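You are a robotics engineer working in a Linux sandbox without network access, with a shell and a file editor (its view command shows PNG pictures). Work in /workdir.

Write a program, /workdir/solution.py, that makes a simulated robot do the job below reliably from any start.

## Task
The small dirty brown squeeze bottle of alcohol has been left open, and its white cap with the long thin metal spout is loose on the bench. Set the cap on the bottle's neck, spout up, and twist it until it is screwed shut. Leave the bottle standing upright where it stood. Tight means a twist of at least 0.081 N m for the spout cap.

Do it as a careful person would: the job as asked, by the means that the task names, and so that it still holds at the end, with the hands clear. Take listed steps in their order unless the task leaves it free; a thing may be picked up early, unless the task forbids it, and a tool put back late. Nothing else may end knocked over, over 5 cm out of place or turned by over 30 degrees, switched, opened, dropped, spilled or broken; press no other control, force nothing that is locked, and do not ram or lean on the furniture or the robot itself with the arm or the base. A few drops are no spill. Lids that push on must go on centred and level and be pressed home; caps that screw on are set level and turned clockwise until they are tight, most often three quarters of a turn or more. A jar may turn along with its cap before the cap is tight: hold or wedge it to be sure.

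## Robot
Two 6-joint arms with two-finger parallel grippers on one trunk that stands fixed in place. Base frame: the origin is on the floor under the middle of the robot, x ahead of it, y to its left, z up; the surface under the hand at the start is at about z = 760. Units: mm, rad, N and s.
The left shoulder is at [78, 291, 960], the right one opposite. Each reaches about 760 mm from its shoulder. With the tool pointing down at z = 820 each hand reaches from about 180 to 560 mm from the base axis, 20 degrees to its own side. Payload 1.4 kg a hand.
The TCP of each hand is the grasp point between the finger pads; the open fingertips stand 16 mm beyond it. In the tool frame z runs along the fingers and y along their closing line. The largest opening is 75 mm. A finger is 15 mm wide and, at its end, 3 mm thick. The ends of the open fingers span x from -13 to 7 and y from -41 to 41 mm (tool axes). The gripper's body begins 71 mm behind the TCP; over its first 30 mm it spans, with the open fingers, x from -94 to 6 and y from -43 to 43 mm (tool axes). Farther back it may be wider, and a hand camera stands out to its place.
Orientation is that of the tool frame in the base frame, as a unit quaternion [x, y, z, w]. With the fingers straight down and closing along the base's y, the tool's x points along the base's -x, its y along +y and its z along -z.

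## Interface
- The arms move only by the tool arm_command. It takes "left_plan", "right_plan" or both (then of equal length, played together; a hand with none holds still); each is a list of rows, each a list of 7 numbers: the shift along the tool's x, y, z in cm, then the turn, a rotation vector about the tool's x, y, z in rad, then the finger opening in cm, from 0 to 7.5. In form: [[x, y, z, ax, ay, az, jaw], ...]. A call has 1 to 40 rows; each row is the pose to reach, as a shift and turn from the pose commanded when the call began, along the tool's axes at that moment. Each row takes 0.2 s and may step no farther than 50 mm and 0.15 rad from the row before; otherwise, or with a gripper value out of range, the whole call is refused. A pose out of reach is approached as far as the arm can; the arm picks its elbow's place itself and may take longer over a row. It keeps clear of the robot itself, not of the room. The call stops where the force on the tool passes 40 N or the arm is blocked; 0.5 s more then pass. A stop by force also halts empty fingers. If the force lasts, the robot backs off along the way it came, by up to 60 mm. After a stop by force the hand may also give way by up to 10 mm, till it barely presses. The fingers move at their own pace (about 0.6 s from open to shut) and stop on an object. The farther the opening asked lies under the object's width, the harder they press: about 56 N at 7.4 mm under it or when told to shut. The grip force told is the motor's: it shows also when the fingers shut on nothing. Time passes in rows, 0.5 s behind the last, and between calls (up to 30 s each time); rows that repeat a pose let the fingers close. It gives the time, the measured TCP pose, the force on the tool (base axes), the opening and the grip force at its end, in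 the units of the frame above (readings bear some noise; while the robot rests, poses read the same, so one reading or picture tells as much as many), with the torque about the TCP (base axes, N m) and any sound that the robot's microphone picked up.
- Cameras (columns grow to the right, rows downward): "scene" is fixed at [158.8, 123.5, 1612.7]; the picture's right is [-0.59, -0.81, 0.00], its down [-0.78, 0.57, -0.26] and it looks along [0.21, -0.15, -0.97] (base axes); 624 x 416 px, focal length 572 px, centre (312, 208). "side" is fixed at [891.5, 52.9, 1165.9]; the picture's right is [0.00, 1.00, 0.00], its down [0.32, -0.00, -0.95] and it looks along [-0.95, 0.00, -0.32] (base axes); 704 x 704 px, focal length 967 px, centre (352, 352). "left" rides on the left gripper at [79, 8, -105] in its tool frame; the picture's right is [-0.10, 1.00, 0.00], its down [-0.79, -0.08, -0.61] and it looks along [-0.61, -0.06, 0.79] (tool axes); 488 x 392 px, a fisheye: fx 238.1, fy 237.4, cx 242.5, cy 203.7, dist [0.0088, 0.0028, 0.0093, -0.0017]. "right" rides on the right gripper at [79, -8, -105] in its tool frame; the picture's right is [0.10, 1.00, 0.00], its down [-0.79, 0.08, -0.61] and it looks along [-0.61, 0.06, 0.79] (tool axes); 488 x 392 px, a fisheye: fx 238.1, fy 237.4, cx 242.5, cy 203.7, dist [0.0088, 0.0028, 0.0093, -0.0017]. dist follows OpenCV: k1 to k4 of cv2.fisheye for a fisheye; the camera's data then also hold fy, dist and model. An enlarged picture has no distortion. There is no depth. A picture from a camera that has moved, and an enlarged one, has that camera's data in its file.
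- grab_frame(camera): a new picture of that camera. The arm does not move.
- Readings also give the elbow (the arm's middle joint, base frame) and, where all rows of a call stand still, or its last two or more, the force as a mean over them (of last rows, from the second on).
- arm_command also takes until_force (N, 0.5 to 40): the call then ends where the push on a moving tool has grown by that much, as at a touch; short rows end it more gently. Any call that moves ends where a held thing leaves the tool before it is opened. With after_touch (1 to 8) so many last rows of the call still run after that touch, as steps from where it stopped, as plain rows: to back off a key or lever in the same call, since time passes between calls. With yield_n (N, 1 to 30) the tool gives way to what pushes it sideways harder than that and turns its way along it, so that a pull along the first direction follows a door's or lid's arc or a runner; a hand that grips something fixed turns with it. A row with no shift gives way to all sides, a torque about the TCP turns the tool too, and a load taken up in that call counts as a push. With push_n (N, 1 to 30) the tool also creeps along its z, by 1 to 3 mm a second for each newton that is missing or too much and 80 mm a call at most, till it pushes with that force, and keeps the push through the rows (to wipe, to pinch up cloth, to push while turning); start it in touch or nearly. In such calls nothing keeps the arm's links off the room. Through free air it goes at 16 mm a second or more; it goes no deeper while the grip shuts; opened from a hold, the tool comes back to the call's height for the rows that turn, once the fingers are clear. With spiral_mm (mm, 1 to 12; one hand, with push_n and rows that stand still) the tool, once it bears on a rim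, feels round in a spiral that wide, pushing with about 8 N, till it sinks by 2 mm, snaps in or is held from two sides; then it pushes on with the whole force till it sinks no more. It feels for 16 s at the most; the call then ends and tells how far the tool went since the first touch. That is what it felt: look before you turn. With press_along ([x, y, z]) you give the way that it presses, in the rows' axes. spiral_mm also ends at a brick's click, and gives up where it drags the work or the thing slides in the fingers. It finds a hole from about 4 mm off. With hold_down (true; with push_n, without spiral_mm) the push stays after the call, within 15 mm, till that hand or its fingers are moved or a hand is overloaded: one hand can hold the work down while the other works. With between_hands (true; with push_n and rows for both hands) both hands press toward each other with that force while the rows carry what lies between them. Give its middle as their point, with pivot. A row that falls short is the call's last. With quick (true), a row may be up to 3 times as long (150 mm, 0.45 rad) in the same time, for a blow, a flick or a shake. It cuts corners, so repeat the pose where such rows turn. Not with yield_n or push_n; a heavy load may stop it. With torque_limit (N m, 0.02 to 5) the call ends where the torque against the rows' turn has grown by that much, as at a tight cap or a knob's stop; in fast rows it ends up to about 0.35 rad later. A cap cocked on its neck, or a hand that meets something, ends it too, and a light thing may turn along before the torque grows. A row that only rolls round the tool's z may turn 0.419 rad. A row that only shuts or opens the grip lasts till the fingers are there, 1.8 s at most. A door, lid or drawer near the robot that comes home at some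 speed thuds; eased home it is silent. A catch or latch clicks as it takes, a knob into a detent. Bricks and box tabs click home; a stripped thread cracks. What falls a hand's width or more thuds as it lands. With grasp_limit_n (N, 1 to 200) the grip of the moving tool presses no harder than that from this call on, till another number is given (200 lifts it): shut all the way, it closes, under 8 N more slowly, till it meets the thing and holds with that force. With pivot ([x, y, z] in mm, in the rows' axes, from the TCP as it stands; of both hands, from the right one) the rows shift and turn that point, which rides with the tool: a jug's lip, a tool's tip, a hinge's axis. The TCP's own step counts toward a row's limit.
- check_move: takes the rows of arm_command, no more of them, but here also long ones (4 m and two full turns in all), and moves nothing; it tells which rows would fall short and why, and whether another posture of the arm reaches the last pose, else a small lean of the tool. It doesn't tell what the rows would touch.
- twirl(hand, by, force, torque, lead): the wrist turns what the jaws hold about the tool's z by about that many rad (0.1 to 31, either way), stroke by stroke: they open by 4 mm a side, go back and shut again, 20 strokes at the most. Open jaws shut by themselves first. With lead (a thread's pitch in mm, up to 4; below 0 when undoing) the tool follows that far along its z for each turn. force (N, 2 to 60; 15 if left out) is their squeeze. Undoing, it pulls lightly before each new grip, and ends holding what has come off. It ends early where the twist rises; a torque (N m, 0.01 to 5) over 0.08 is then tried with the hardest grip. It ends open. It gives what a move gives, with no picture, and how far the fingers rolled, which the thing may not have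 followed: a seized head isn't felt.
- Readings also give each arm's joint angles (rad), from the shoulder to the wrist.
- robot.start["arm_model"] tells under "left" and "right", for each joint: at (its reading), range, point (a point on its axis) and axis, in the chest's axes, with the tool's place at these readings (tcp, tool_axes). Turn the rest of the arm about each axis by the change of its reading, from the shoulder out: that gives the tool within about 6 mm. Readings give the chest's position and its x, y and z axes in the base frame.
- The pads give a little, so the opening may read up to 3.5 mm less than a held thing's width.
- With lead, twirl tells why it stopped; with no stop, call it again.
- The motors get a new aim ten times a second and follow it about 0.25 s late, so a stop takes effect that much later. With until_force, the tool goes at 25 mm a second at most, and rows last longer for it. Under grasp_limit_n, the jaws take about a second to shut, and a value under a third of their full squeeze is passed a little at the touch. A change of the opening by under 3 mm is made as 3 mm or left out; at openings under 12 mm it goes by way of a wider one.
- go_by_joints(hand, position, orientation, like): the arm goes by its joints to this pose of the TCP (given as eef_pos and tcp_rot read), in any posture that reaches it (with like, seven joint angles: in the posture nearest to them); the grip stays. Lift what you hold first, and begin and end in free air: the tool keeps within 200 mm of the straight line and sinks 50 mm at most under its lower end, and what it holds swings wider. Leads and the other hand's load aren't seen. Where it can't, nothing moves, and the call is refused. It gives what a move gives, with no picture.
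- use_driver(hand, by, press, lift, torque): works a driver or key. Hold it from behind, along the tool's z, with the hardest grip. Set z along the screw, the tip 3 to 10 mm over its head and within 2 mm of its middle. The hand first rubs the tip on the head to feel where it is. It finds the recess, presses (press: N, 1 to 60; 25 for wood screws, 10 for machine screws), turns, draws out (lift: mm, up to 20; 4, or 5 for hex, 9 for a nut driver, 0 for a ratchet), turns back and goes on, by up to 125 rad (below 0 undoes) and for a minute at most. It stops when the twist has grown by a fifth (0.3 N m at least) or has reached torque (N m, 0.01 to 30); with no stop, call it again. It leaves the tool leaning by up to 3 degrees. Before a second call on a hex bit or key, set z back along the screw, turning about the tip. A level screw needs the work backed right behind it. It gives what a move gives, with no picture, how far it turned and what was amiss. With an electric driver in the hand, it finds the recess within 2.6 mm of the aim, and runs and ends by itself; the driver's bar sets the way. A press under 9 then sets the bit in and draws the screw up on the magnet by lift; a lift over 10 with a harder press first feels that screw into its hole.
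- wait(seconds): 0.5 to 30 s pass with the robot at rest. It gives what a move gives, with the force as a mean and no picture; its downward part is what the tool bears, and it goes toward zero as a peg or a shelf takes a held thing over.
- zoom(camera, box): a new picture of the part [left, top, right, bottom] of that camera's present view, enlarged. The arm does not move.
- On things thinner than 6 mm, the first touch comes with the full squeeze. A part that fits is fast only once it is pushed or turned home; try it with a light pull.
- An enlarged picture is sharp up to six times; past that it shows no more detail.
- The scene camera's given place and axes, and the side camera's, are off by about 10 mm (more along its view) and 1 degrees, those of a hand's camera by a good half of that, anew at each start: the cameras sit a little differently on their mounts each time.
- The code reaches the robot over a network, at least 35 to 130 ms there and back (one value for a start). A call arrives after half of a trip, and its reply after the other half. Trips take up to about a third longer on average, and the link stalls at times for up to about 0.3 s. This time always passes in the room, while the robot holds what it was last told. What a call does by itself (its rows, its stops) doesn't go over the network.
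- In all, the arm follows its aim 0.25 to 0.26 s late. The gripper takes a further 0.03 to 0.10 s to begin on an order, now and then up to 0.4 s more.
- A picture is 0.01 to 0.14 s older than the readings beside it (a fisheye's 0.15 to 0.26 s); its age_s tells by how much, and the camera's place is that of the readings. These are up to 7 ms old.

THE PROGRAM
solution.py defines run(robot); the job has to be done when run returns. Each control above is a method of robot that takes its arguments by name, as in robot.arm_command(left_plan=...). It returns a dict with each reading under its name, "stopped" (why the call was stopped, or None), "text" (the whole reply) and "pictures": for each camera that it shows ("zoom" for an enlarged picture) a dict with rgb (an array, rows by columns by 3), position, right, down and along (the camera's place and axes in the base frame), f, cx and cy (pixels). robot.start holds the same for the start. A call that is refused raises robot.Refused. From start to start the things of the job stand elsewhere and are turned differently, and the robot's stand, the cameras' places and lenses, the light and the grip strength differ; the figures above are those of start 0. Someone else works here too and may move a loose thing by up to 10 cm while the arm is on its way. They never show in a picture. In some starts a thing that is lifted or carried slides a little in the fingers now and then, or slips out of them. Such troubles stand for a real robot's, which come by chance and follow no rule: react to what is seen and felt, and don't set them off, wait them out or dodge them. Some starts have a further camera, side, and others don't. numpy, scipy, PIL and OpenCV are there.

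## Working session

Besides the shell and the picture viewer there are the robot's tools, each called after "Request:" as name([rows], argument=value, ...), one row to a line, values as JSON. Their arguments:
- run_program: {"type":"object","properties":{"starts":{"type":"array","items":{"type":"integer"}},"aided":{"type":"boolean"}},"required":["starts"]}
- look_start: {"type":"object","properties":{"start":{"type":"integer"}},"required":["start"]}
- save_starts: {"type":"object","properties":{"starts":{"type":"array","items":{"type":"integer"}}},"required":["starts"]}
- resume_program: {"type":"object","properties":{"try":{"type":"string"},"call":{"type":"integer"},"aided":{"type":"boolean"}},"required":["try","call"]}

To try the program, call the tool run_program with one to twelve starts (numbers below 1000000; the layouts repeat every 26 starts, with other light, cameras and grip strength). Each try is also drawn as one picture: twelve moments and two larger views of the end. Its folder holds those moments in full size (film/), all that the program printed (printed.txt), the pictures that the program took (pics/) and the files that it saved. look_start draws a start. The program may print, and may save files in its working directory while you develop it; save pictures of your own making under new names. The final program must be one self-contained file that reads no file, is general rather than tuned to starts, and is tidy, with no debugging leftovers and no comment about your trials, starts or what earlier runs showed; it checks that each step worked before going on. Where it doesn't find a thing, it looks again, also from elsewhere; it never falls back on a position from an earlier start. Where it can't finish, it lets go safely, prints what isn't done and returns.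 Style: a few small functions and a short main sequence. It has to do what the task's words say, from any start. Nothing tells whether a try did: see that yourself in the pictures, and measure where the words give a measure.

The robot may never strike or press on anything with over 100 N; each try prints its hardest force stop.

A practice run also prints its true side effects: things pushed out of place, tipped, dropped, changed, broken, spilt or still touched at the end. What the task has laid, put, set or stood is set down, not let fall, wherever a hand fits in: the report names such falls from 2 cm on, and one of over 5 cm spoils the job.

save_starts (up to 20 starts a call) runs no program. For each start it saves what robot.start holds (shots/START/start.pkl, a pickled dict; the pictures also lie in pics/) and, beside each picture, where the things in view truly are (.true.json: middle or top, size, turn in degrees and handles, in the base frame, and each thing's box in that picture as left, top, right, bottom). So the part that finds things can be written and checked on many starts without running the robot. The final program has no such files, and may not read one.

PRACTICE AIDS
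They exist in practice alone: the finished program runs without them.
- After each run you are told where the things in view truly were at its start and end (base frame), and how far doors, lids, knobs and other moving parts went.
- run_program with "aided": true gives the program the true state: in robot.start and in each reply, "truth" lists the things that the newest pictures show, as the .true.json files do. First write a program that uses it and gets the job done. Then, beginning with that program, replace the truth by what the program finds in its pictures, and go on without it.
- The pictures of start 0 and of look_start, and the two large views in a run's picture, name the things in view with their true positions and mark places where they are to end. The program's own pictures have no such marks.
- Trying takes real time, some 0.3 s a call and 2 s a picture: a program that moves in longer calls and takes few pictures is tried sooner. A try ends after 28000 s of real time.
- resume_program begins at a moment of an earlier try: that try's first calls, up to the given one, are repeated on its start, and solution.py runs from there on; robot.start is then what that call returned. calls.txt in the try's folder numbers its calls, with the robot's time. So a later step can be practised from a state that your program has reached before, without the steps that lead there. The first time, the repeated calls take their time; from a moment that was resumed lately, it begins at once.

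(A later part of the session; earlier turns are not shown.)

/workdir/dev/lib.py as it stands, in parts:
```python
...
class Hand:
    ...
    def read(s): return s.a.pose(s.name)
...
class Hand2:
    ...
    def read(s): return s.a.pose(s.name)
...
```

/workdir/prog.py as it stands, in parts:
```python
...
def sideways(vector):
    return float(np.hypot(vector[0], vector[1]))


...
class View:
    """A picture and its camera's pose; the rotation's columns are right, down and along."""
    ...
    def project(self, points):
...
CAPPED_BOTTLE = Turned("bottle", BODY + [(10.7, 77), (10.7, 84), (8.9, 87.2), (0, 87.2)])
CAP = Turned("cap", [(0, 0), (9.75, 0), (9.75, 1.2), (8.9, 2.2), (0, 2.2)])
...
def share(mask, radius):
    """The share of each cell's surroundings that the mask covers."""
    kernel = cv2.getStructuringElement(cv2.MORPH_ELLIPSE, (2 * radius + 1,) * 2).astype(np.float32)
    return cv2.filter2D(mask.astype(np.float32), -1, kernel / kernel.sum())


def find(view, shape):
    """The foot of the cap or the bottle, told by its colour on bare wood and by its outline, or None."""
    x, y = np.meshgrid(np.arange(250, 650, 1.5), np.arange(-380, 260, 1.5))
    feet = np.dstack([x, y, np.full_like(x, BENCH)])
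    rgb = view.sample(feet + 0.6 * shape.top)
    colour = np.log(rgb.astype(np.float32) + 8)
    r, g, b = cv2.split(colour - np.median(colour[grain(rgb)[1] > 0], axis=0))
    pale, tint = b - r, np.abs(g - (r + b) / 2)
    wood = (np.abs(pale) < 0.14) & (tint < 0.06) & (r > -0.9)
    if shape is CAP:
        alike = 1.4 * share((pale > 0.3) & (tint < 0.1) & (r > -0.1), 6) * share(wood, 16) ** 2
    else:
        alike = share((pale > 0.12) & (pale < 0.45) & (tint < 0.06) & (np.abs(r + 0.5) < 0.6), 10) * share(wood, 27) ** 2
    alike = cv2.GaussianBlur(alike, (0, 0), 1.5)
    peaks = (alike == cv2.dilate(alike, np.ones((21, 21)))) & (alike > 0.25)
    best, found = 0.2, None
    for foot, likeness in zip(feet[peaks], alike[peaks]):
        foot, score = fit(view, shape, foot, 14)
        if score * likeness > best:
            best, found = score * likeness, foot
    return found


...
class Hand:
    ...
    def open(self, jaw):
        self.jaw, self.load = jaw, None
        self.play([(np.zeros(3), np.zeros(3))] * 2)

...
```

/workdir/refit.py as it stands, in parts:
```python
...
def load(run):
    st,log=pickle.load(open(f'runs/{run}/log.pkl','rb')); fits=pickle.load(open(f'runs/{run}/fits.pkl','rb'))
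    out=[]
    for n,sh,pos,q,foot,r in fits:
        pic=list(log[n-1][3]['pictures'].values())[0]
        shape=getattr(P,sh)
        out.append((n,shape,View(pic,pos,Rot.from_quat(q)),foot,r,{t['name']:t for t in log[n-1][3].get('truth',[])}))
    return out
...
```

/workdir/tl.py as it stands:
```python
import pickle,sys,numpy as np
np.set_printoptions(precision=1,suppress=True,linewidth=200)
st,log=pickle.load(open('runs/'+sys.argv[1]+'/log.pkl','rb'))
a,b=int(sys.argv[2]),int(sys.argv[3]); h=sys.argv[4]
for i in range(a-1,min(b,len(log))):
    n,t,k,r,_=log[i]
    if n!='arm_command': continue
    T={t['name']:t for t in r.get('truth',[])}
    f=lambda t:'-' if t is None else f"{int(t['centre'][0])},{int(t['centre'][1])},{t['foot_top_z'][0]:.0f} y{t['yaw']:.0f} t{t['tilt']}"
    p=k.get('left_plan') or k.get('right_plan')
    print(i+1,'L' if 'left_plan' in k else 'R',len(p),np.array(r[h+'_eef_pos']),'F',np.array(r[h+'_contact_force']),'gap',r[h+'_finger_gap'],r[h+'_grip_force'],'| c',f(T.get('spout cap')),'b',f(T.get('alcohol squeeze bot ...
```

```bash
cd /workdir && python tl.py 027_start19 47 56 right | cut -c1-220; python tl.py 027_start33 49 60 right | cut -c1-220; python tl.py 027_start33 255 275 left | cut -c1-220; python tl.py 027_start29 52 68 right | cut -c1-220; cat jumps.py
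```

```text
47 R 2 [436.6 -68.9 810.3] F [-2.1 -0.1  1.1] gap 45.1 0.1 | c 376,180,774 y113 t1 b 426,-66,760 y80 t0
48 R 7 [436.7 -69.  810.3] F [-1.7  0.1  1.5] gap 34.2 13.6 | c 376,180,774 y113 t1 b 426,-66,760 y80 t0
49 R 3 [433.9 -69.4 813.7] F [ 0.5  0.4 -4.1] gap 34.2 13.6 | c 376,180,774 y113 t1 b 423,-66,762 y80 t2
50 R 6 [429.3 -32.2 827.3] F [ 0.7 -0.6 -0.2] gap 34.2 11.7 | c 376,180,774 y113 t1 b 420,-35,760 y88 t0
51 R 6 [419.3   6.7 827.8] F [-9.2 -2.5  2.1] gap 34.2 11.2 | c 375,180,774 y113 t1 b 410,5,760 y93 t1
52 R 6 [408.3  45.5 828. ] F [-6.8 -3.3  3.3] gap 34.2 10.8 | c 375,180,774 y113 t1 b 398,44,760 y98 t0
53 R 5 [397.3  77.4 828.6] F [-3.2 -2.7  4.6] gap 34.2 11.0 | c 375,180,774 y113 t1 b 386,76,760 y102 t0
55 R 1 [398.9  75.7 829. ] F [-0.2  1.1  2.5] gap 34.2 10.8 | c 375,180,774 y113 t1 b 386,77,760 y102 t1
56 R 1 [399.1  72.9 828.8] F [-1.5  1.8  4.7] gap 34.2 11.1 | c 375,180,774 y113 t1 b 386,74,760 y103 t1
49 R 2 [ 505.4 -192.8  809.1] F [-0.8 -0.9  1.8] gap 44.9 0.0 | c 407,152,773 y113 t0 b 510,-193,760 y72 t0
50 R 7 [ 504.2 -192.3  807. ] F [-1.4 -0.1  1.6] gap 33.8 17.0 | c 407,152,773 y113 t0 b 509,-192,760 y71 t0
51 R 2 [ 501.4 -191.8  811.9] F [ 8.5 -3.1 -5. ] gap 33.8 16.8 | c 407,152,773 y113 t0 b 506,-192,764 y71 t1
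52 R 6 [ 486.  -156.1  811.8] F [-2.6  1.1 -1.8] gap 33.8 17.0 | c 407,152,773 y113 t0 b 490,-156,760 y75 t2
53 R 6 [ 472.1 -117.7  814. ] F [ 3.3 -0.5 -3. ] gap 33.8 17.3 | c 407,152,773 y113 t0 b 476,-123,761 y80 t1
54 R 6 [461.8 -80.1 819.7] F [-3.1 -1.2 -0.7] gap 33.8 16.9 | c 407,152,773 y113 t0 b 467,-86,767 y85 t1
55 R 6 [448.6 -42.1 820. ] F [-8.8 -1.7  1.9] gap 33.8 17.4 | c 407,152,773 y113 t0 b 454,-49,767 y90 t1
56 R 6 [436.4  -4.6 816.1] F [-1.8 -1.1  0.9] gap 33.8 17.2 | c 407,152,773 y113 t0 b 442,-12,763 y96 t1
57 R 6 [422.4  32.9 814.4] F [-6.3 -2.2  0. ] gap 33.8 17.2 | c 407,152,773 y113 t0 b 429,24,760 y101 t1
58 R 4 [414.9  52.3 815. ] F [-3.2 -1.6 -0.2] gap 33.8 17.2 | c 407,152,773 y113 t0 b 422,43,760 y103 t2
60 R 1 [414.5  58.4 814.8] F [-6.1 -2.7  1.8] gap 33.8 17.1 | c 407,152,773 y113 t0 b 422,49,760 y104 t1
255 R 4 [410.3 159.2 804.1] F [ 0.7 -0.6 -1.4] gap 3.1 29.9 | c 408,154,772 y114 t0 b 419,58,760 y103 t0
258 L 14 [408.4 160.9 912.1] F [ 0.4 -0.5 -3. ] gap 3.1 30.0 | c 406,156,880 y114 t1 b 419,58,760 y103 t0
259 L 6 [417.6 123.8 918. ] F [-0.7  0.2 -0.1] gap 3.1 29.9 | c 416,121,886 y110 t1 b 419,58,760 y103 t0
260 L 6 [421.8  84.5 914.1] F [-6.8  0.8 -1.3] gap 3.4 0.3 | c 420,82,882 y104 t1 b 419,58,760 y103 t0
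261 L 7 [421.8  84.5 914.2] F [-4.5  1.1 -0.1] gap 3.1 29.7 | c 420,82,882 y105 t1 b 419,58,760 y103 t0
262 L 4 [422.1  62.9 911.3] F [-4.4  2.3 -0.8] gap 3.1 30.0 | c 420,61,879 y102 t1 b 419,58,760 y103 t0
263 L 1 [423.   62.9 909.4] F [-3.5  1.3  0.5] gap 3.1 29.5 | c 421,61,877 y102 t1 b 419,58,760 y103 t0
266 L 1 [423.2  60.5 908.8] F [-0.9  1.1 -0.2] gap 3.1 30.0 | c 422,58,876 y102 t1 b 419,59,760 y103 t0
267 L 1 [419.9  59.4 904.7] F [1.8 0.5 1.1] gap 3.1 30.0 | c 418,57,872 y102 t1 b 419,59,760 y103 t0
268 L 1 [420.4  59.4 903.2] F [-3.9  1.3  0.2] gap 3.1 29.6 | c 419,57,871 y102 t1 b 419,59,760 y103 t0
269 L 1 [420.6  59.  902.9] F [1.8 0.1 1.8] gap 3.1 29.7 | c 419,57,870 y102 t1 b 419,59,760 y103 t0
270 L 1 [420.   59.4 900.6] F [-2.4  1.   1.3] gap 3.1 29.3 | c 418,57,868 y102 t1 b 419,59,760 y103 t0
272 L 1 [420.3  59.1 900.3] F [-1.2 -0.3  3. ] gap 3.1 29.8 | c 419,57,868 y102 t1 b 419,59,760 y103 t0
273 L 1 [421.   59.7 898.4] F [0.  0.3 1. ] gap 3.1 29.5 | c 419,57,866 y102 t1 b 419,59,760 y103 t0
274 L 1 [420.7  59.4 896.9] F [2.1 0.9 1.9] gap 3.1 29.6 | c 419,57,864 y102 t1 b 419,59,760 y103 t0
275 L 1 [419.9  60.2 894. ] F [ 0.2 -0.7  1.1] gap 3.1 30.1 | c 418,57,862 y102 t1 b 419,59,760 y103 t0
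52 R 1 [480.2 -76.6 813. ] F [-4.9  0.6  1.6] gap 75.0 0.1 | c 402,170,775 y115 t3 b 464,-64,760 y-161 t0
53 R 1 [481.1 -75.7 814.3] F [-4.3 -0.5  1.8] gap 75.0 0.0 | c 402,170,775 y115 t3 b 464,-64,760 y-161 t0
54 R 1 [483.4 -74.7 814.4] F [-1.4 -0.2  0.8] gap 75.0 0.1 | c 402,170,775 y115 t3 b 464,-64,760 y-161 t0
55 R 1 [479.8 -75.  811.5] F [ 1.9 -0.6  0.8] gap 75.0 0.0 | c 402,170,775 y115 t3 b 464,-64,760 y-161 t0
56 R 1 [478.4 -74.2 812.9] F [ 3.2 -0.8 -0.7] gap 75.0 0.0 | c 402,170,775 y115 t3 b 464,-64,760 y-161 t0
57 R 1 [479.8 -75.9 813. ] F [2.  0.8 0.1] gap 75.0 0.0 | c 402,170,775 y115 t3 b 464,-64,760 y-161 t0
58 R 1 [479.6 -74.8 812.5] F [-0.8  0.8  0.5] gap 75.0 0.1 | c 402,170,775 y115 t3 b 464,-64,760 y-161 t0
59 R 2 [479.9 -75.1 812.5] F [-3.2  0.1  0.6] gap 45.0 0.1 | c 402,170,775 y115 t3 b 464,-64,760 y-161 t0
60 R 7 [480.1 -74.7 812.7] F [-2.1 -0.1  0.2] gap 32.5 7.9 | c 402,171,775 y115 t3 b 464,-64,760 y-160 t0
61 R 3 [477.3 -75.8 817.2] F [ 1.   0.  -2.5] gap 32.5 7.8 | c 402,171,775 y115 t3 b 460,-65,763 y-160 t1
62 R 6 [472.3 -40.1 832.5] F [-4.1 -0.8  0.7] gap 33.2 7.0 | c 402,171,775 y115 t3 b 457,-32,763 y-160 t0
63 R 6 [455.9  -1.9 830.5] F [-5.  -1.1  0.5] gap 33.2 7.2 | c 402,171,775 y115 t3 b 440,7,761 y-156 t0
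64 R 6 [442.   35.6 830.4] F [-7.6 -1.7  1.5] gap 33.2 7.0 | c 402,171,775 y115 t3 b 425,45,760 y-151 t1
65 R 6 [431.5  71.5 831.5] F [-5.1 -2.   1.5] gap 33.2 7.9 | c 402,171,775 y116 t3 b 413,82,760 y-147 t3
67 R 1 [430.1  71.5 831.4] F [ 6.8  1.7 -0.5] gap 33.2 7.7 | c 402,171,775 y116 t3 b 413,82,760 y-147 t2
68 R 1 [428.5  71.2 830.6] F [ 6.   1.2 -0.3] gap 33.2 7.6 | c 402,171,775 y116 t3 b 411,82,760 y-147 t2
import pickle,sys,glob,numpy as np
for d in sorted(sum([glob.glob(f'runs/{a}*') for a in sys.argv[1:]],[])):
    if not glob.glob(d+'/log.pkl'): continue
    st,log=pickle.load(open(d+'/log.pkl','rb')); last={t['name']:t for t in st.get('truth',[])}; out=[]
    R=dict(st)
    for i,(n,t,k,r,_) in enumerate(log):
        R.update(r); r={**R,'truth':r.get('truth',[])}
        for t in r.get('truth',[]):
            nm=t['name']
            if nm in('bottle cap','bottle side','customer phone','opening pick'): continue
            if nm in last:
                dd=np.linalg.norm(np.array(t['centre'])-last[nm]['centre'])
                held=(nm=='spout cap' and (r['left_finger_gap']<25 or r['right_finger_gap']<40)) or (nm.startswith('alcohol sq') and r['right_finger_gap']<40)
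                if dd>8 and not held: out.append(f'{i+1}:{nm} {last[nm]["centre"]}->{t["centre"]}')
            last[nm]=t
        if n=='arm_command':
            for h in('left','right'):
                p=k.get(h+'_plan')
                if p and (p[-1][6]==0 or (h=='right' and p[-1][6]==3.2)) and r[h+'_grip_force']<4: out.append(f'{i+1}:{h} loose {r[h+"_finger_gap"]}')
    if out: print(d,out)
```

```bash
cd /workdir && grep -n "" runs/027_start33/trace.txt | tail -62 | head -40 | cut -c1-170
```

```text
198:[422] mount right n=3 [  76.5   -6.6 -102.2]
199:[423] ===== take_bottle | cap 513,-193,844 y160 t0 bot 513,-193,760 y70 t0 s-0.0
200:[424] fit CAPPED_BOTTLE [ 497.1 -189.7  760. ] d=[2.6 1.3 0. ] s=0.55 | cap 513,-193,844 y160 t0 bot 513,-193,760 y70 t0 s-0.0
201:[424] fit CAPPED_BOTTLE [654.5 245.9 760. ] d=[5.5 9.4 0. ] s=0.32 | cap 513,-193,844 y160 t0 bot 513,-193,760 y70 t0 s-0.0
202:[424] find bottle None
203:[426] look r True dp [-13.6  -4.1  -2.5] dq [-0.4  2.6 -0.1]
204:[426] find bottle None
205:[428] look r True dp [-15.8   0.3  -1. ] dq [0.5 2.5 0.2]
206:[428] fit CAPPED_BOTTLE [ 407.  -232.3  760. ] d=[17.5  0.7  0. ] s=0.26 | cap 513,-193,844 y160 t0 bot 513,-193,760 y70 t0 s-0.0
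207:[428] fit CAPPED_BOTTLE [ 451.6 -175.7  760. ] d=[-6.9  7.8  0. ] s=0.34 | cap 513,-193,844 y160 t0 bot 513,-193,760 y70 t0 s-0.0
208:[428] find bottle None
209:[430] look r True dp [-13.7  -3.   -2.4] dq [0.4 2.5 0.1]
210:[430] fit CAPPED_BOTTLE [ 445.9 -174.8  760. ] d=[8.4 2.7 0. ] s=0.24 | cap 513,-193,844 y160 t0 bot 513,-193,760 y70 t0 s-0.0
211:[430] find bottle None
212:[430] FAILED the bottle is nowhere to be seen | cap 513,-193,844 y160 t0 bot 513,-193,760 y70 t0 s-0.0
213:[430] ===== let_go | cap 513,-193,844 y160 t0 bot 513,-193,760 y70 t0 s-0.0
214:[434] ===== survey | cap 513,-193,844 y160 t0 bot 513,-193,760 y70 t0 s-0.0
215:[439] fit Fingertips [-3.8  1.5 -1. ] 0.77
216:[440] look l True dp [-13.2   4.4  -3.1] dq [ 1.9 -0.6 -1.6]
217:[440] mount left n=3 [  82.9    7.  -104.2]
218:[443] fit Fingertips [ 2.1 -0.7 -2.6] 0.75
219:[444] look r True dp [-14.   -4.   -1.8] dq [-0.5  2.6 -0. ]
220:[444] mount right n=3 [  76.5   -6.6 -102.2]
221:[445] ===== take_bottle | cap 513,-193,844 y160 t0 bot 513,-193,760 y70 t0 s-0.0
222:[446] fit CAPPED_BOTTLE [ 497.1 -189.7  760. ] d=[ 2.6 -0.2  0. ] s=0.55 | cap 513,-193,844 y160 t0 bot 513,-193,760 y70 t0 s-0.0
223:[446] fit CAPPED_BOTTLE [654.5 246.  760. ] d=[5.5 9.5 0. ] s=0.32 | cap 513,-193,844 y160 t0 bot 513,-193,760 y70 t0 s-0.0
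224:[446] find bottle None
225:[448] look r True dp [-13.4  -4.   -2.5] dq [-0.4  2.6 -0.1]
226:[448] find bottle None
227:[450] look r True dp [-16.1   0.5  -0.2] dq [0.5 2.5 0.2]
228:[450] fit CAPPED_BOTTLE [ 402.4 -229.5  760. ] d=[15.9  0.5  0. ] s=0.26 | cap 513,-193,844 y160 t0 bot 513,-193,760 y70 t0 s-0.0
229:[450] fit CAPPED_BOTTLE [ 463.7 -183.4  760. ] d=[6.7 0.1 0. ] s=0.35 | cap 513,-193,844 y160 t0 bot 513,-193,760 y70 t0 s-0.0
230:[450] find bottle None
231:[452] look r True dp [-13.9  -2.4  -1.6] dq [0.5 2.4 0. ]
232:[452] fit CAPPED_BOTTLE [ 427.8 -166.8  760. ] d=[-5.2 12.2  0. ] s=0.23 | cap 513,-193,844 y160 t0 bot 513,-193,760 y70 t0 s-0.0
233:[452] find bottle None
234:[452] FAILED the bottle is nowhere to be seen | cap 513,-193,844 y160 t0 bot 513,-193,760 y70 t0 s-0.0
235:[452] ===== let_go | cap 513,-193,844 y160 t0 bot 513,-193,760 y70 t0 s-0.0
236:[456] ===== survey | cap 513,-193,844 y160 t0 bot 513,-193,760 y70 t0 s-0.0
237:[461] fit Fingertips [-3.8  1.5 -1. ] 0.77
```

```bash
cd /workdir && cat > slips.py <<'EOF'
import pickle,sys,glob,numpy as np
from scipy.spatial.transform import Rotation as Rot
np.set_printoptions(precision=1,suppress=True,linewidth=200)
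for d in sorted(sum([glob.glob(f'runs/{a}*') for a in sys.argv[1:]],[])):
    if not glob.glob(d+'/log.pkl'): continue
    st,log=pickle.load(open(d+'/log.pkl','rb')); R=dict(st); out=[]; prev={}
    for i,(n,t,k,r,_) in enumerate(log):
        R.update(r)
        if n!='arm_command': continue
        T={t['name']:t for t in r.get('truth',[])}
        for h,nm,ok in (('left','spout cap',lambda g:g<8),('right','alcohol squeeze bottle',lambda g:28<g<37)):
            g,F=R[h+'_finger_gap'],R[h+'_grip_force']
            if nm in T and ok(g):
                z=R[h+'_eef_pos'][2]-T[nm]['foot_top_z'][0]
                if h in prev and h+'_plan' in k and abs(z-prev[h][0])>4.5: out.append(f'{i+1}:{h[0]} dz {z-prev[h][0]:.0f}')
                if h in prev and F<0.72*prev[h][1]: out.append(f'{i+1}:{h[0]} F {prev[h][1]}->{F}')
                prev[h]=(z,F)
            elif h in prev and (not ok(g)): 
                p=k.get(h+'_plan')
                del prev[h]
    if out: print(d[5:],out)
EOF
python slips.py 02
```

```text
020_start14 ['49:r F 12.1->0.4']
023_start20 ['93:l dz -5']
023_start23 ['93:l dz 5']
023_start24 ['174:r dz 9']
023_start29 ['65:r dz 17', '219:r dz 7', '421:r dz 9', '570:r dz 12', '570:r F 8.0->0.1']
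027_start19 ['50:r dz 16']
027_start29 ['62:r dz 15']
027_start33 ['116:r F 15.9->9.8', '260:l F 29.9->0.3']
027_start35 ['105:l dz -5']
```

```bash
cd /workdir && cat ang.py; grep -E "twist|grip |!" runs/027_start36/trace.txt | cut -c1-170; grep -E "twist|grip r|!" runs/027_start35/trace.txt | cut -c1-170;  grep -E "twist|grip r|!" runs/027_start29/trace.txt | cut -c1-170
```

```text
import sys,glob,re,pickle
for d in sorted(sum([glob.glob(f'runs/{a}*') for a in sys.argv[1:]],[])):
    tr=open(d+'/trace.txt').read().split('\n')
    def rel(l):
        m=re.findall(r' y(-?\d+)',l); return int(m[0])-int(m[1]) if len(m)>1 else None
    pulls=[i for i,l in enumerate(tr) if ' pull ' in l]
    if not pulls: continue
    lo=[l for l in tr[:pulls[-1]] if 'lower l' in l][-1]
    r0=rel(lo)
    if r0 is None: continue
    tw=[(l,rel(l)) for l in tr[pulls[-1]:] if ' twist ' in l]
    print(d[5:],' '.join(('T' if 'True' in l else '')+str((r0-r)%360) for l,r in tw[-5:] if r is not None),'end',(r0-rel(tr[-2]))%360 if rel(tr[-2]) is not None else None)
[26] grip l 3.2 29.6 | cap 360,10,760 y90 t0 bot 459,-126,760 y-14 t0 s-0.0
[48] grip r 32.5 8.2 | cap 382,151,775 y111 t1 bot 460,-126,760 y-15 t0 s2.3
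[73] grip r 33.1 7.2 | cap 382,152,776 y111 t1 bot 392,51,760 y11 t0 s1.7
[107] twist False tip [-3.1  0.9 16.5] Tz 0.07 | cap 394,52,847 y70 t1 bot 394,51,760 y11 t1 s1.7
[115] grip l 18.3 26.7 | cap 394,52,847 y70 t1 bot 395,52,760 y12 t1 s1.7
[116] twist False tip [-1.6 -0.2 -0.9] Tz 0.09 | cap 394,53,848 y41 t2 bot 396,52,760 y12 t1 s1.7
[122] grip l 18.6 24.7 | cap 394,53,847 y41 t2 bot 395,52,760 y12 t2 s1.6
[123] twist False tip [-2.2 -0.5 -1.5] Tz 0.04 | cap 395,54,847 y13 t2 bot 396,52,760 y12 t2 s1.7
[128] grip l 19.1 27.3 | cap 395,53,847 y13 t2 bot 396,52,760 y12 t1 s1.7
[129] twist False tip [-1.7  0.5 -2.3] Tz 0.04 | cap 395,54,847 y-16 t1 bot 396,52,761 y12 t2 s1.7
[136] grip l 18.6 26.6 | cap 395,54,846 y-15 t2 bot 396,52,760 y12 t2 s1.6
[137] twist False tip [-1.3  0.9  1.1] Tz 0.04 | cap 396,55,846 y-44 t2 bot 397,52,760 y12 t2 s1.8
[143] grip l 18.3 26.5 | cap 397,53,846 y-44 t1 bot 397,52,760 y13 t1 s1.7
[144] twist False tip [-1.6 -0.4 -0.3] Tz 0.05 | cap 397,54,846 y-72 t1 bot 397,52,761 y13 t1 s1.8
[149] grip l 18.0 25.5 | cap 397,53,846 y-72 t1 bot 397,52,760 y13 t1 s1.6
[150] twist False tip [-1.6  0.8 -2.2] Tz 0.07 | cap 397,54,845 y-101 t2 bot 397,52,760 y13 t2 s1.8
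[156] grip l 18.3 27.0 | cap 396,53,845 y-100 t2 bot 397,52,760 y13 t2 s1.6
[157] twist False tip [-3.5 -0.2 -0.9] Tz 0.07 | cap 396,54,845 y-129 t2 bot 397,52,760 y13 t2 s1.7
[163] grip l 18.3 26.6 | cap 396,54,845 y-129 t2 bot 397,52,760 y14 t2 s1.6
[164] twist False tip [-1.3  0.3 -0.1] Tz 0.13 | cap 397,55,846 y-157 t2 bot 397,52,761 y13 t2 s1.9
[169] grip l 18.3 26.8 | cap 396,54,845 y-156 t2 bot 397,52,760 y13 t2 s1.6
[170]    ! ['stopped in row 10 (left hand): the torque grew by the amount asked; the commanded pose is now the measured one'] | cap 396,56,845 y-162 t4 bot 397,52,760 y11
[170] twist True tip [-1.4  2.3 -3. ] Tz 0.05 | cap 396,56,845 y-162 t4 bot 397,52,760 y11 t4 s1.7
[177] grip l 18.3 25.7 | cap 396,56,845 y-162 t4 bot 397,52,760 y11 t4 s1.6
[178]    ! ['stopped in row 3 (left hand): the torque grew by the amount asked; the commanded pose is now the measured one'] | cap 396,56,846 y-163 t4 bot 397,52,761 y10 
[178] twist True tip [ 0.1  0.6 -2.2] Tz -0.05 | cap 396,56,846 y-163 t4 bot 397,52,761 y10 t4 s1.6
[185] grip l 18.3 26.5 | cap 397,56,845 y-164 t4 bot 398,53,760 y10 t4 s1.7
[186] twist False tip [-0.   0.1 -2.1] Tz 0.13 | cap 397,57,846 y-171 t4 bot 399,53,761 y4 t4 s2.1
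[191] grip l 18.3 25.9 | cap 398,56,846 y-170 t3 bot 399,53,761 y4 t3 s1.9
[192] twist False tip [-1.7  1.6 -3.2] Tz 0.19 | cap 397,57,847 y-177 t3 bot 398,54,762 y-1 t3 s1.8
[51] grip r 32.2 7.8 | cap 375,151,772 y117 t2 bot 443,-101,760 y179 t0 s2.3
[70] grip r 32.2 8.0 | cap 375,151,773 y117 t2 bot 389,63,760 y-160 t0 s2.3
[105] twist False tip [0.  0.4 4.6] Tz 0.11 | cap 391,64,847 y73 t2 bot 390,63,760 y-161 t1 s2.3
[114] twist False tip [-2.   1.2 -6.4] Tz 0.08 | cap 391,66,849 y43 t1 bot 392,66,762 y-161 t1 s2.2
[121] twist False tip [-2.1  0.9 -6. ] Tz 0.04 | cap 391,67,849 y12 t1 bot 392,66,762 y-162 t1 s2.2
[127] twist False tip [-2.9  0.1 -6.7] Tz 0.12 | cap 391,68,849 y-18 t1 bot 392,67,763 y-162 t1 s2.2
[133] twist False tip [-1.6  0.9 -6.9] Tz 0.05 | cap 391,68,848 y-49 t1 bot 392,67,763 y-162 t1 s2.2
[139] twist False tip [-2.   0.5 -7.2] Tz 0.06 | cap 391,68,848 y-80 t1 bot 392,67,762 y-162 t1 s2.2
[146] twist False tip [-2.5  1.4 -6.7] Tz 0.06 | cap 391,68,848 y-110 t1 bot 391,67,763 y-162 t1 s2.2
[152] twist False tip [-1.3  0.8 -7.9] Tz 0.10 | cap 391,68,847 y-141 t1 bot 392,66,762 y-162 t1 s2.2
[157]    ! ['stopped in row 14 (left hand): the torque grew by the amount asked; the commanded pose is now the measured one'] | cap 392,68,847 y-161 t1 bot 392,67,763 y-1
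[157] twist True tip [-2.1 -0.5 -7.2] Tz 0.00 | cap 392,68,847 y-161 t1 bot 392,67,763 y-163 t1 s2.3
[164]    ! ['stopped in row 3 (right hand): the held thing left the tool; the commanded pose is now the measured one'] | cap 391,69,848 y-165 t1 bot 392,68,763 y-164 t1 s
[164] twist Left tip [-1.5  0.6 -4.1] Tz 0.08 | cap 391,69,848 y-165 t1 bot 392,68,763 y-164 t1 s2.3
[173]    ! ['stopped in row 4 (right hand): the held thing left the tool; the commanded pose is now the measured one'] | cap 391,71,850 y-170 t0 bot 392,70,766 y-167 t1 s
[173] twist Left tip [-1.3  0.7 -2. ] Tz 0.05 | cap 391,71,850 y-170 t0 bot 392,70,766 y-167 t1 s2.4
[180]    ! ['stopped in row 3 (left hand): the torque grew by the amount asked; the commanded pose is now the measured one'] | cap 392,72,851 y-172 t1 bot 393,72,767 y-16
[180] twist True tip [-0.6 -0.7 -3.6] Tz -0.04 | cap 392,72,851 y-172 t1 bot 393,72,767 y-168 t1 s2.2
[187]    ! ['stopped in row 4 (right hand): the held thing left the tool; the commanded pose is now the measured one'] | cap 392,73,852 y-173 t1 bot 393,72,767 y-168 t1 s
[187] twist Left tip [-1.1 -0.4 -3.4] Tz 0.07 | cap 392,73,852 y-173 t1 bot 393,72,767 y-168 t1 s2.4
[193]    ! ['stopped in row 4 (right hand): the held thing left the tool; the commanded pose is now the measured one'] | cap 392,73,851 y-173 t1 bot 393,73,767 y-168 t1 s
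[193] twist Left tip [-0.5 -1.6 -4.1] Tz 0.08 | cap 392,73,851 y-173 t1 bot 393,73,767 y-168 t1 s2.4
[60] grip r 32.5 7.9 | cap 402,171,775 y115 t3 bot 464,-64,760 y-160 t0 s2.0
[87] grip r 32.9 6.7 | cap 402,171,776 y116 t3 bot 410,80,760 y-149 t0 s1.5
[122] twist False tip [ 1.6  2.1 13. ] Tz 0.05 | cap 411,82,847 y74 t1 bot 410,81,760 y-148 t1 s1.5
[131] twist False tip [-2.   0.8 -6.3] Tz 0.01 | cap 411,83,849 y44 t1 bot 411,83,762 y-148 t1 s1.4
[137] twist False tip [-2.7  2.  -7.4] Tz 0.06 | cap 410,85,849 y16 t1 bot 411,85,763 y-147 t1 s1.4
[144] twist False tip [-2.5  1.2 -6.3] Tz 0.09 | cap 409,86,849 y-13 t2 bot 410,85,762 y-147 t2 s1.4
[150] twist False tip [-2.   0.7 -6.4] Tz 0.08 | cap 409,86,848 y-42 t1 bot 410,85,762 y-147 t1 s1.3
[156] twist False tip [-2.4  1.  -6.4] Tz 0.13 | cap 409,87,848 y-65 t2 bot 409,85,762 y-147 t2 s1.3
[162] twist False tip [-0.3  0.2 -3.5] Tz 0.07 | cap 409,86,845 y-94 t2 bot 410,84,760 y-147 t2 s1.4
[168] twist False tip [-1.5  0.9 -7.2] Tz 0.11 | cap 409,86,848 y-121 t1 bot 409,85,763 y-146 t1 s1.3
[174] twist False tip [-1.2  0.9 -6.4] Tz 0.14 | cap 409,86,847 y-152 t1 bot 409,85,763 y-147 t1 s1.3
[180]    ! ['stopped in row 11 (left hand): the torque grew by the amount asked; the commanded pose is now the measured one'] | cap 408,88,846 y-159 t3 bot 409,85,761 y-1
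[180] twist True tip [-1.6  3.3 -5.3] Tz 0.04 | cap 408,88,846 y-159 t3 bot 409,85,761 y-148 t3 s1.5
[188] twist False tip [-0.7  3.2 -5.6] Tz 0.14 | cap 409,92,848 y174 t2 bot 408,89,763 y-170 t2 s1.8
[195]    ! ['stopped in row 8 (left hand): the torque grew by the amount asked; the commanded pose is now the measured one'] | cap 408,94,848 y173 t3 bot 409,90,763 y-172
[195] twist True tip [-1.5  1.7 -3.4] Tz 0.05 | cap 408,94,848 y173 t3 bot 409,90,763 y-172 t3 s1.5
[203] twist False tip [-0.3  3.  -4.4] Tz 0.21 | cap 409,96,851 y160 t2 bot 409,93,766 y180 t2 s1.7
[213]    ! ['stopped in row 3 (left hand): the torque grew by the amount asked; the commanded pose is now the measured one'] | cap 410,95,848 y159 t2 bot 409,93,763 y179 
[213] twist True tip [ 0.  -0.5 -4.5] Tz -0.05 | cap 410,95,848 y159 t2 bot 409,93,763 y179 t2 s1.4
[220]    ! ['stopped in row 3 (left hand): the torque grew by the amount asked; the commanded pose is now the measured one'] | cap 409,96,848 y157 t2 bot 409,94,764 y177 
[220] twist True tip [-0.4  1.  -3. ] Tz 0.00 | cap 409,96,848 y157 t2 bot 409,94,764 y177 t2 s1.3
[228] twist False tip [ 0.5  0.4 -3.6] Tz 0.18 | cap 409,96,848 y150 t1 bot 409,94,763 y171 t1 s1.3
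[236] twist False tip [-0.5  1.2 -3.8] Tz 0.22 | cap 410,97,848 y144 t1 bot 409,96,763 y165 t1 s1.0
```

```bash
cd /workdir && cat runs/027_start36/printed.txt; python - <<'EOF'
import pickle
st,log=pickle.load(open('runs/027_start36/log.pkl','rb'))
for t in log[-1][3].get('truth',[]): print(t)
for i in (195,196,197,198,199,200):
    print(i+1,log[i][0],{k:v for k,v in log[i][2].items() if 'plan' not in k}); 
EOF
```

```text
Done: the cap is screwed tight and the bottle stands where it stood.
{'name': 'alcohol squeeze bottle', 'centre': [455.0, -127.0, 802.0], 'size': [35.0, 35.0, 84.0], 'yaw': -16.0, 'tilt': 0, 'foot_top_z': [760.0, 844.0]}
{'name': 'spout cap', 'centre': [455.0, -127.0, 867.0], 'size': [20.0, 19.0, 45.0], 'yaw': 168.0, 'tilt': 0, 'foot_top_z': [844.0, 889.0]}
{'name': 'bottle side', 'centre': [469.0, -131.0, 797.0], 'handles': [[472.0, -132.0, 797.0]], 'moves': 'slides', 'axis': [-0.96, 0.28, 0.0], 'now': -0.0, 'shut_open': [0.0, 5.0]}
{'name': 'soldering iron', 'centre': [555.0, 383.0, 798.0], 'size': [178.0, 18.0, 17.0], 'yaw': 90.0, 'tilt': 0, 'foot_top_z': [789.0, 806.0]}
{'name': 'iron rest', 'centre': [555.0, 410.0, 781.0], 'size': [130.0, 50.0, 42.0], 'yaw': 90.0, 'tilt': 0, 'foot_top_z': [760.0, 802.0]}
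{'name': 'solder reel', 'centre': [560.0, -420.0, 774.0], 'size': [54.0, 53.0, 28.0], 'yaw': 110.0, 'tilt': 0, 'foot_top_z': [760.0, 788.0]}
{'name': 'bottle cap', 'centre': [610.0, 215.0, 872.0], 'size': [35.0, 34.0, 13.0], 'yaw': 30.0, 'tilt': 0, 'foot_top_z': [865.0, 878.0]}
{'name': 'bit case lid', 'centre': [581.0, -315.0, 780.0], 'handles': [[615.0, -315.0, 780.0]], 'moves': 'turns', 'axis': [0.0, -1.0, 0.0], 'pivot': [549.0, -315.0, 778.0], 'now': -0.0, 'shut_open': [0.0, 110.0]}
{'name': 'three-wing screwdriver', 'centre': [547.0, 122.0, 822.0], 'size': [14.0, 13.0, 112.0], 'yaw': 90.0, 'tilt': 178, 'foot_top_z': [766.0, 878.0]}
{'name': 'bottle cap', 'centre': [640.0, 295.0, 892.0], 'size': [35.0, 34.0, 13.0], 'yaw': 30.0, 'tilt': 0, 'foot_top_z': [885.0, 898.0]}
{'name': 'bit case', 'centre': [580.0, -315.0, 769.0], 'size': [90.0, 60.0, 18.0], 'yaw': 90.0, 'tilt': 0, 'foot_top_z': [760.0, 778.0]}
{'name': 'flat screwdriver', 'centre': [547.0, 98.0, 822.0], 'size': [14.0, 13.0, 112.0], 'yaw': 90.0, 'tilt': 178, 'foot_top_z': [766.0, 878.0]}
{'name': 'alcohol refill bottle', 'centre': [610.0, 215.0, 817.0], 'size': [54.0, 54.0, 115.0], 'yaw': 30.0, 'tilt': 0, 'foot_top_z': [760.0, 875.0]}
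{'name': 'star screwdriver', 'centre': [547.0, 74.0, 822.0], 'size': [14.0, 13.0, 112.0], 'yaw': 90.0, 'tilt': 178, 'foot_top_z': [766.0, 878.0]}
{'name': 'distilled water bottle', 'centre': [640.0, 295.0, 827.0], 'size': [60.0, 60.0, 135.0], 'yaw': 30.0, 'tilt': 0, 'foot_top_z': [760.0, 895.0]}
{'name': 'customer phone', 'centre': [585.0, -195.0, 764.0], 'size': [74.0, 158.0, 8.0], 'yaw': 92.0, 'tilt': 0, 'foot_top_z': [760.0, 768.0]}
196 arm_command {}
197 arm_command {}
198 arm_command {}
199 arm_command {}
200 arm_command {}
201 arm_command {}
```

```bash
cd /workdir && cat > fb.py <<'EOF'
import pickle,sys,glob,numpy as np,cv2,importlib
import prog as P
np.set_printoptions(precision=1,suppress=True,linewidth=200)
def cands(view,shape):
    out=[]
    f=P.fit
    def g(v,s,foot,*a,**k):
        r=f(v,s,foot,*a,**k); out.append((r[0],r[1],sys._getframe(1).f_locals.get('likeness'))); return r
    P.fit=g
    try: res=P.find(view,shape)
    finally: P.fit=f
    return res,out
if __name__=='__main__':
  tiles=[]
  for d in sorted(sum([glob.glob(f'runs/{a}*') for a in sys.argv[1:]],[])):
    st,log=pickle.load(open(d+'/log.pkl','rb'))
    sc=[(i,r) for i,(n,t,k,r,_) in enumerate(log) if t=='gscene']
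    i,r=sc[-1]
    T={t['name']:t for t in r.get('truth',[])}
    b=T.get('alcohol squeeze bottle')
    if not b or b['tilt']>10: continue
    v=P.View(r['pictures']['scene'])
    res,out=cands(v,P.CAPPED_BOTTLE)
    tr=np.array(b['centre'])
    print(d[5:],i+1,res is not None,' '.join(('*' if P.sideways(f-tr)<35 else '')+f'{s:.2f}x{l:.2f}' for f,s,l in out))
    u=v.project(tr).astype(int)
    tiles.append(cv2.resize(v.rgb[u[1]-50:u[1]+50,u[0]-50:u[0]+50],(300,300),interpolation=cv2.INTER_CUBIC))
  tiles=tiles[:12]; tiles+=[tiles[0]*0]*(12-len(tiles))
  cv2.imwrite('v/capped.png',np.vstack([np.hstack(tiles[k:k+4]) for k in (0,4,8)])[...,::-1])
EOF
python fb.py 027
```

```text
027_start21 225 True *0.61x0.38
027_start26 206 True 0.30x0.30 *0.64x0.41 0.30x0.42 0.23x0.40
027_start27 234 True *0.61x0.42 0.25x0.26
027_start29 265 True *0.66x0.46 0.31x0.26 0.25x0.37
027_start31 228 True *0.54x0.39
027_start32 228 True *0.66x0.44 0.34x0.26 0.31x0.35
027_start33 468 False *0.55x0.36 0.32x0.25
027_start34 217 True *0.61x0.42 0.23x0.26
027_start35 223 True *0.62x0.42 0.25x0.26
027_start36 221 True *0.62x0.37
027_start37 208 True *0.63x0.41 0.25x0.26
```

View /workdir/v/capped.png

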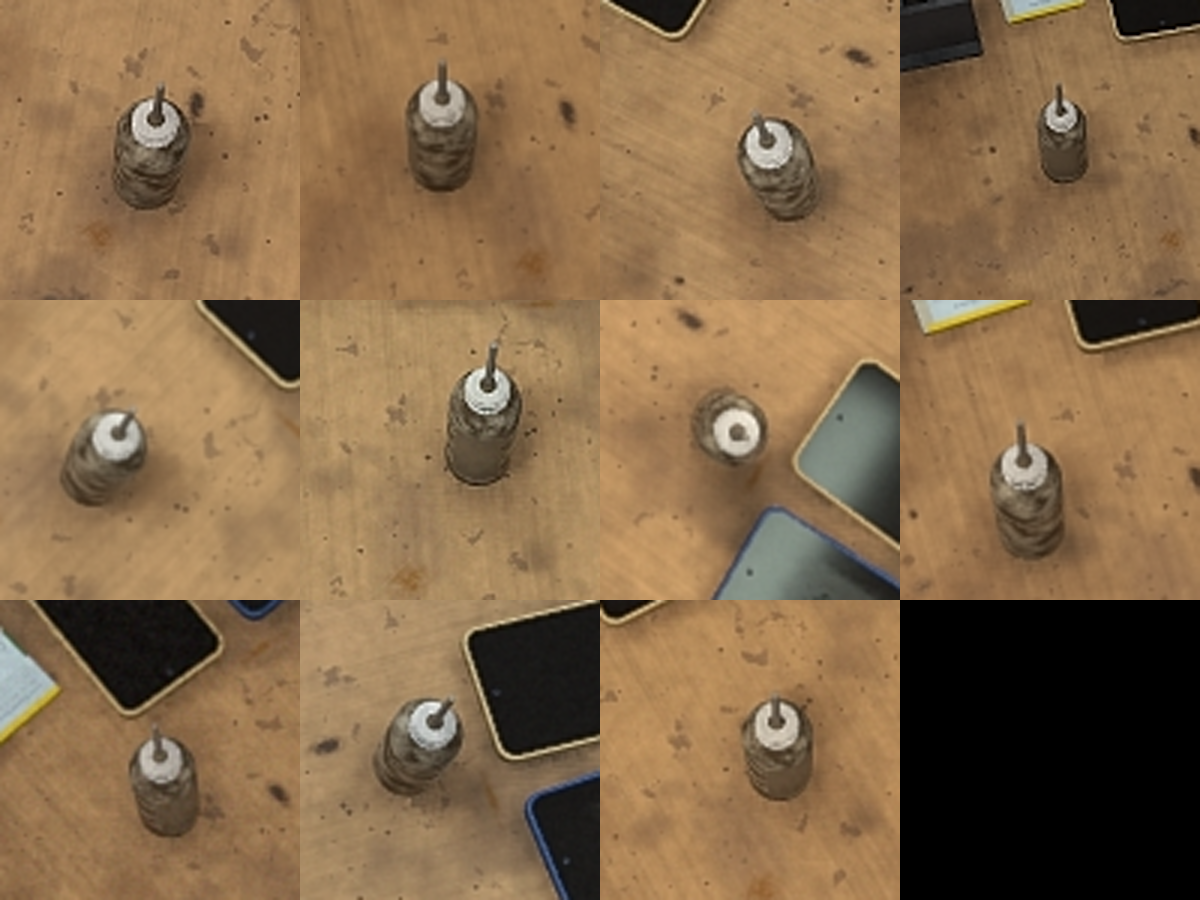

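```bash
cd /workdir && cp prog.py dev/prog_v3.py && python - <<'EOF'
s=open('prog.py').read()
old=s[s.index("    if shape is CAP:\n        alike"):s.index("    alike = cv2.GaussianBlur(alike")]
new='''    white = (pale > 0.3) & (tint < 0.1) & (r > -0.1)
    brown = (pale > 0.12) & (pale < 0.45) & (tint < 0.06) & (np.abs(r + 0.5) < 0.6)
    if shape is CAP:
        alike = 1.4 * share(white, 6) * share(wood, 16) ** 2
    else:
        alike = share(brown | white if shape is CAPPED_BOTTLE else brown, 10) * share(wood, 27) ** 2
'''
s=s.replace(old,new)
open('prog.py','w').write(s)
EOF
python fb.py 027 025 026 023
```

```text
023_start17 191 True *0.61x0.55 0.25x0.26
023_start19 326 True 0.37x0.26 *0.60x0.66 0.33x0.34
023_start20 199 True *0.61x0.53
023_start21 327 True *0.60x0.54
023_start23 202 True *0.55x0.64
023_start24 195 True *0.63x0.61 0.39x0.29 0.35x0.28 0.31x0.27
023_start25 186 True 0.34x0.44 *0.58x0.62 0.28x0.26
023_start26 523 True 0.31x0.25 0.31x0.32 *0.62x0.58 0.29x0.41 0.26x0.40 0.41x0.30
023_start27 89 True *0.59x0.61 0.27x0.41 0.25x0.27
023_start28 193 True *0.57x0.62 0.23x0.26
023_start29 548 True *0.65x0.54 0.31x0.25 0.24x0.33 0.41x0.29
023_start30 220 True *0.61x0.60 0.32x0.29Traceback (most recent call last):
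  File "/workdir/fb.py", line 16, in <module>
    st,log=pickle.load(open(d+'/log.pkl','rb'))
                       ~~~~^^^^^^^^^^^^^^^^^^^
FileNotFoundError: [Errno 2] No such file or directory: 'runs/025_start30/log.pkl'
```

```bash
cd /workdir && python fb.py 027; cat > fb2.py <<'EOF'
import pickle,sys,glob,numpy as np
import prog as P
from fb import cands
for d in sorted(sum([glob.glob(f'runs/{a}*') for a in sys.argv[1:]],[])):
    st,log=pickle.load(open(d+'/log.pkl','rb'))
    sc=[(i,r) for i,(n,t,k,r,_) in enumerate(log) if t=='gscene']
    s=d[5:]
    for (i,r),shape,nm in ((sc[1],P.CAP,'spout cap'),(sc[2],P.BOTTLE,'alcohol squeeze bottle')):
        T={t['name']:t for t in r.get('truth',[])}
        if nm not in T: continue
        res,out=cands(P.View(r['pictures']['scene']),shape)
        tr=np.array(T[nm]['centre'])
        s+=f' | {shape.name} '+' '.join(('*' if P.sideways(f-tr)<35 else '')+f'{sc_*l:.2f}' for f,sc_,l in out)
    print(s)
EOF
python fb2.py 027 023
```

```text
027_start21 225 True *0.61x0.55
027_start26 206 True 0.30x0.30 *0.64x0.55 0.30x0.42 0.23x0.40 0.41x0.29
027_start27 234 True *0.61x0.58 0.25x0.27
027_start29 265 True *0.66x0.51 0.31x0.26 0.25x0.37 0.29x0.26
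027_start31 228 True *0.54x0.60
027_start32 228 True *0.66x0.50 0.34x0.26 0.31x0.35
027_start33 468 True *0.55x0.62 0.32x0.25 0.40x0.25
027_start34 217 True *0.61x0.53 0.23x0.26
027_start35 223 True *0.62x0.56 0.25x0.27
027_start36 221 True *0.62x0.55
027_start37 208 True *0.63x0.60 0.25x0.26
023_start17 | cap 0.17 *0.36 | bottle *0.33
023_start19 | cap 0.20 *0.41 | bottle 0.13 *0.35 0.13
023_start20 | cap *0.38 | bottle *0.34
023_start21 | cap *0.36 | bottle *0.34
023_start23 | cap *0.42 | bottle *0.36 0.07
023_start24 | cap *0.39 | bottle 0.11 *0.36 0.12 0.10 0.07
023_start25 | cap *0.38 | bottle 0.11 *0.35 0.06
023_start26 | cap *0.35 | bottle 0.09 *0.36 0.12 0.10
023_start27 | cap *0.40 | bottle *0.36 0.06
023_start28 | cap *0.42 | bottle *0.32 0.06
023_start29 | cap 0.17 *0.39 | bottle *0.34 0.07 0.08
023_start30 | cap *0.44 | bottle *0.35
027_start19 | cap 0.21 *0.41 | bottle 0.09 *0.35 0.13
027_start21 | cap *0.36 | bottle *0.35
027_start26 | cap *0.35 | bottle 0.08 0.09 *0.36 0.12 0.10
027_start27 | cap *0.40 | bottle *0.37 0.06
027_start29 | cap 0.17 *0.40 | bottle *0.35 0.08 0.08
027_start31 | cap *0.36 | bottle *0.34 0.06
027_start32 | cap *0.37 | bottle 0.10 *0.32 0.09 0.11
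027_start33 | cap *0.39 0.12 | bottle *0.32 0.08
027_start34 | cap 0.18 *0.37 | bottle *0.35 0.06
027_start35 | cap *0.38 | bottle *0.35
027_start36 | cap *0.37 | bottle *0.31
027_start37 | cap *0.38 | bottle *0.35 0.06
```

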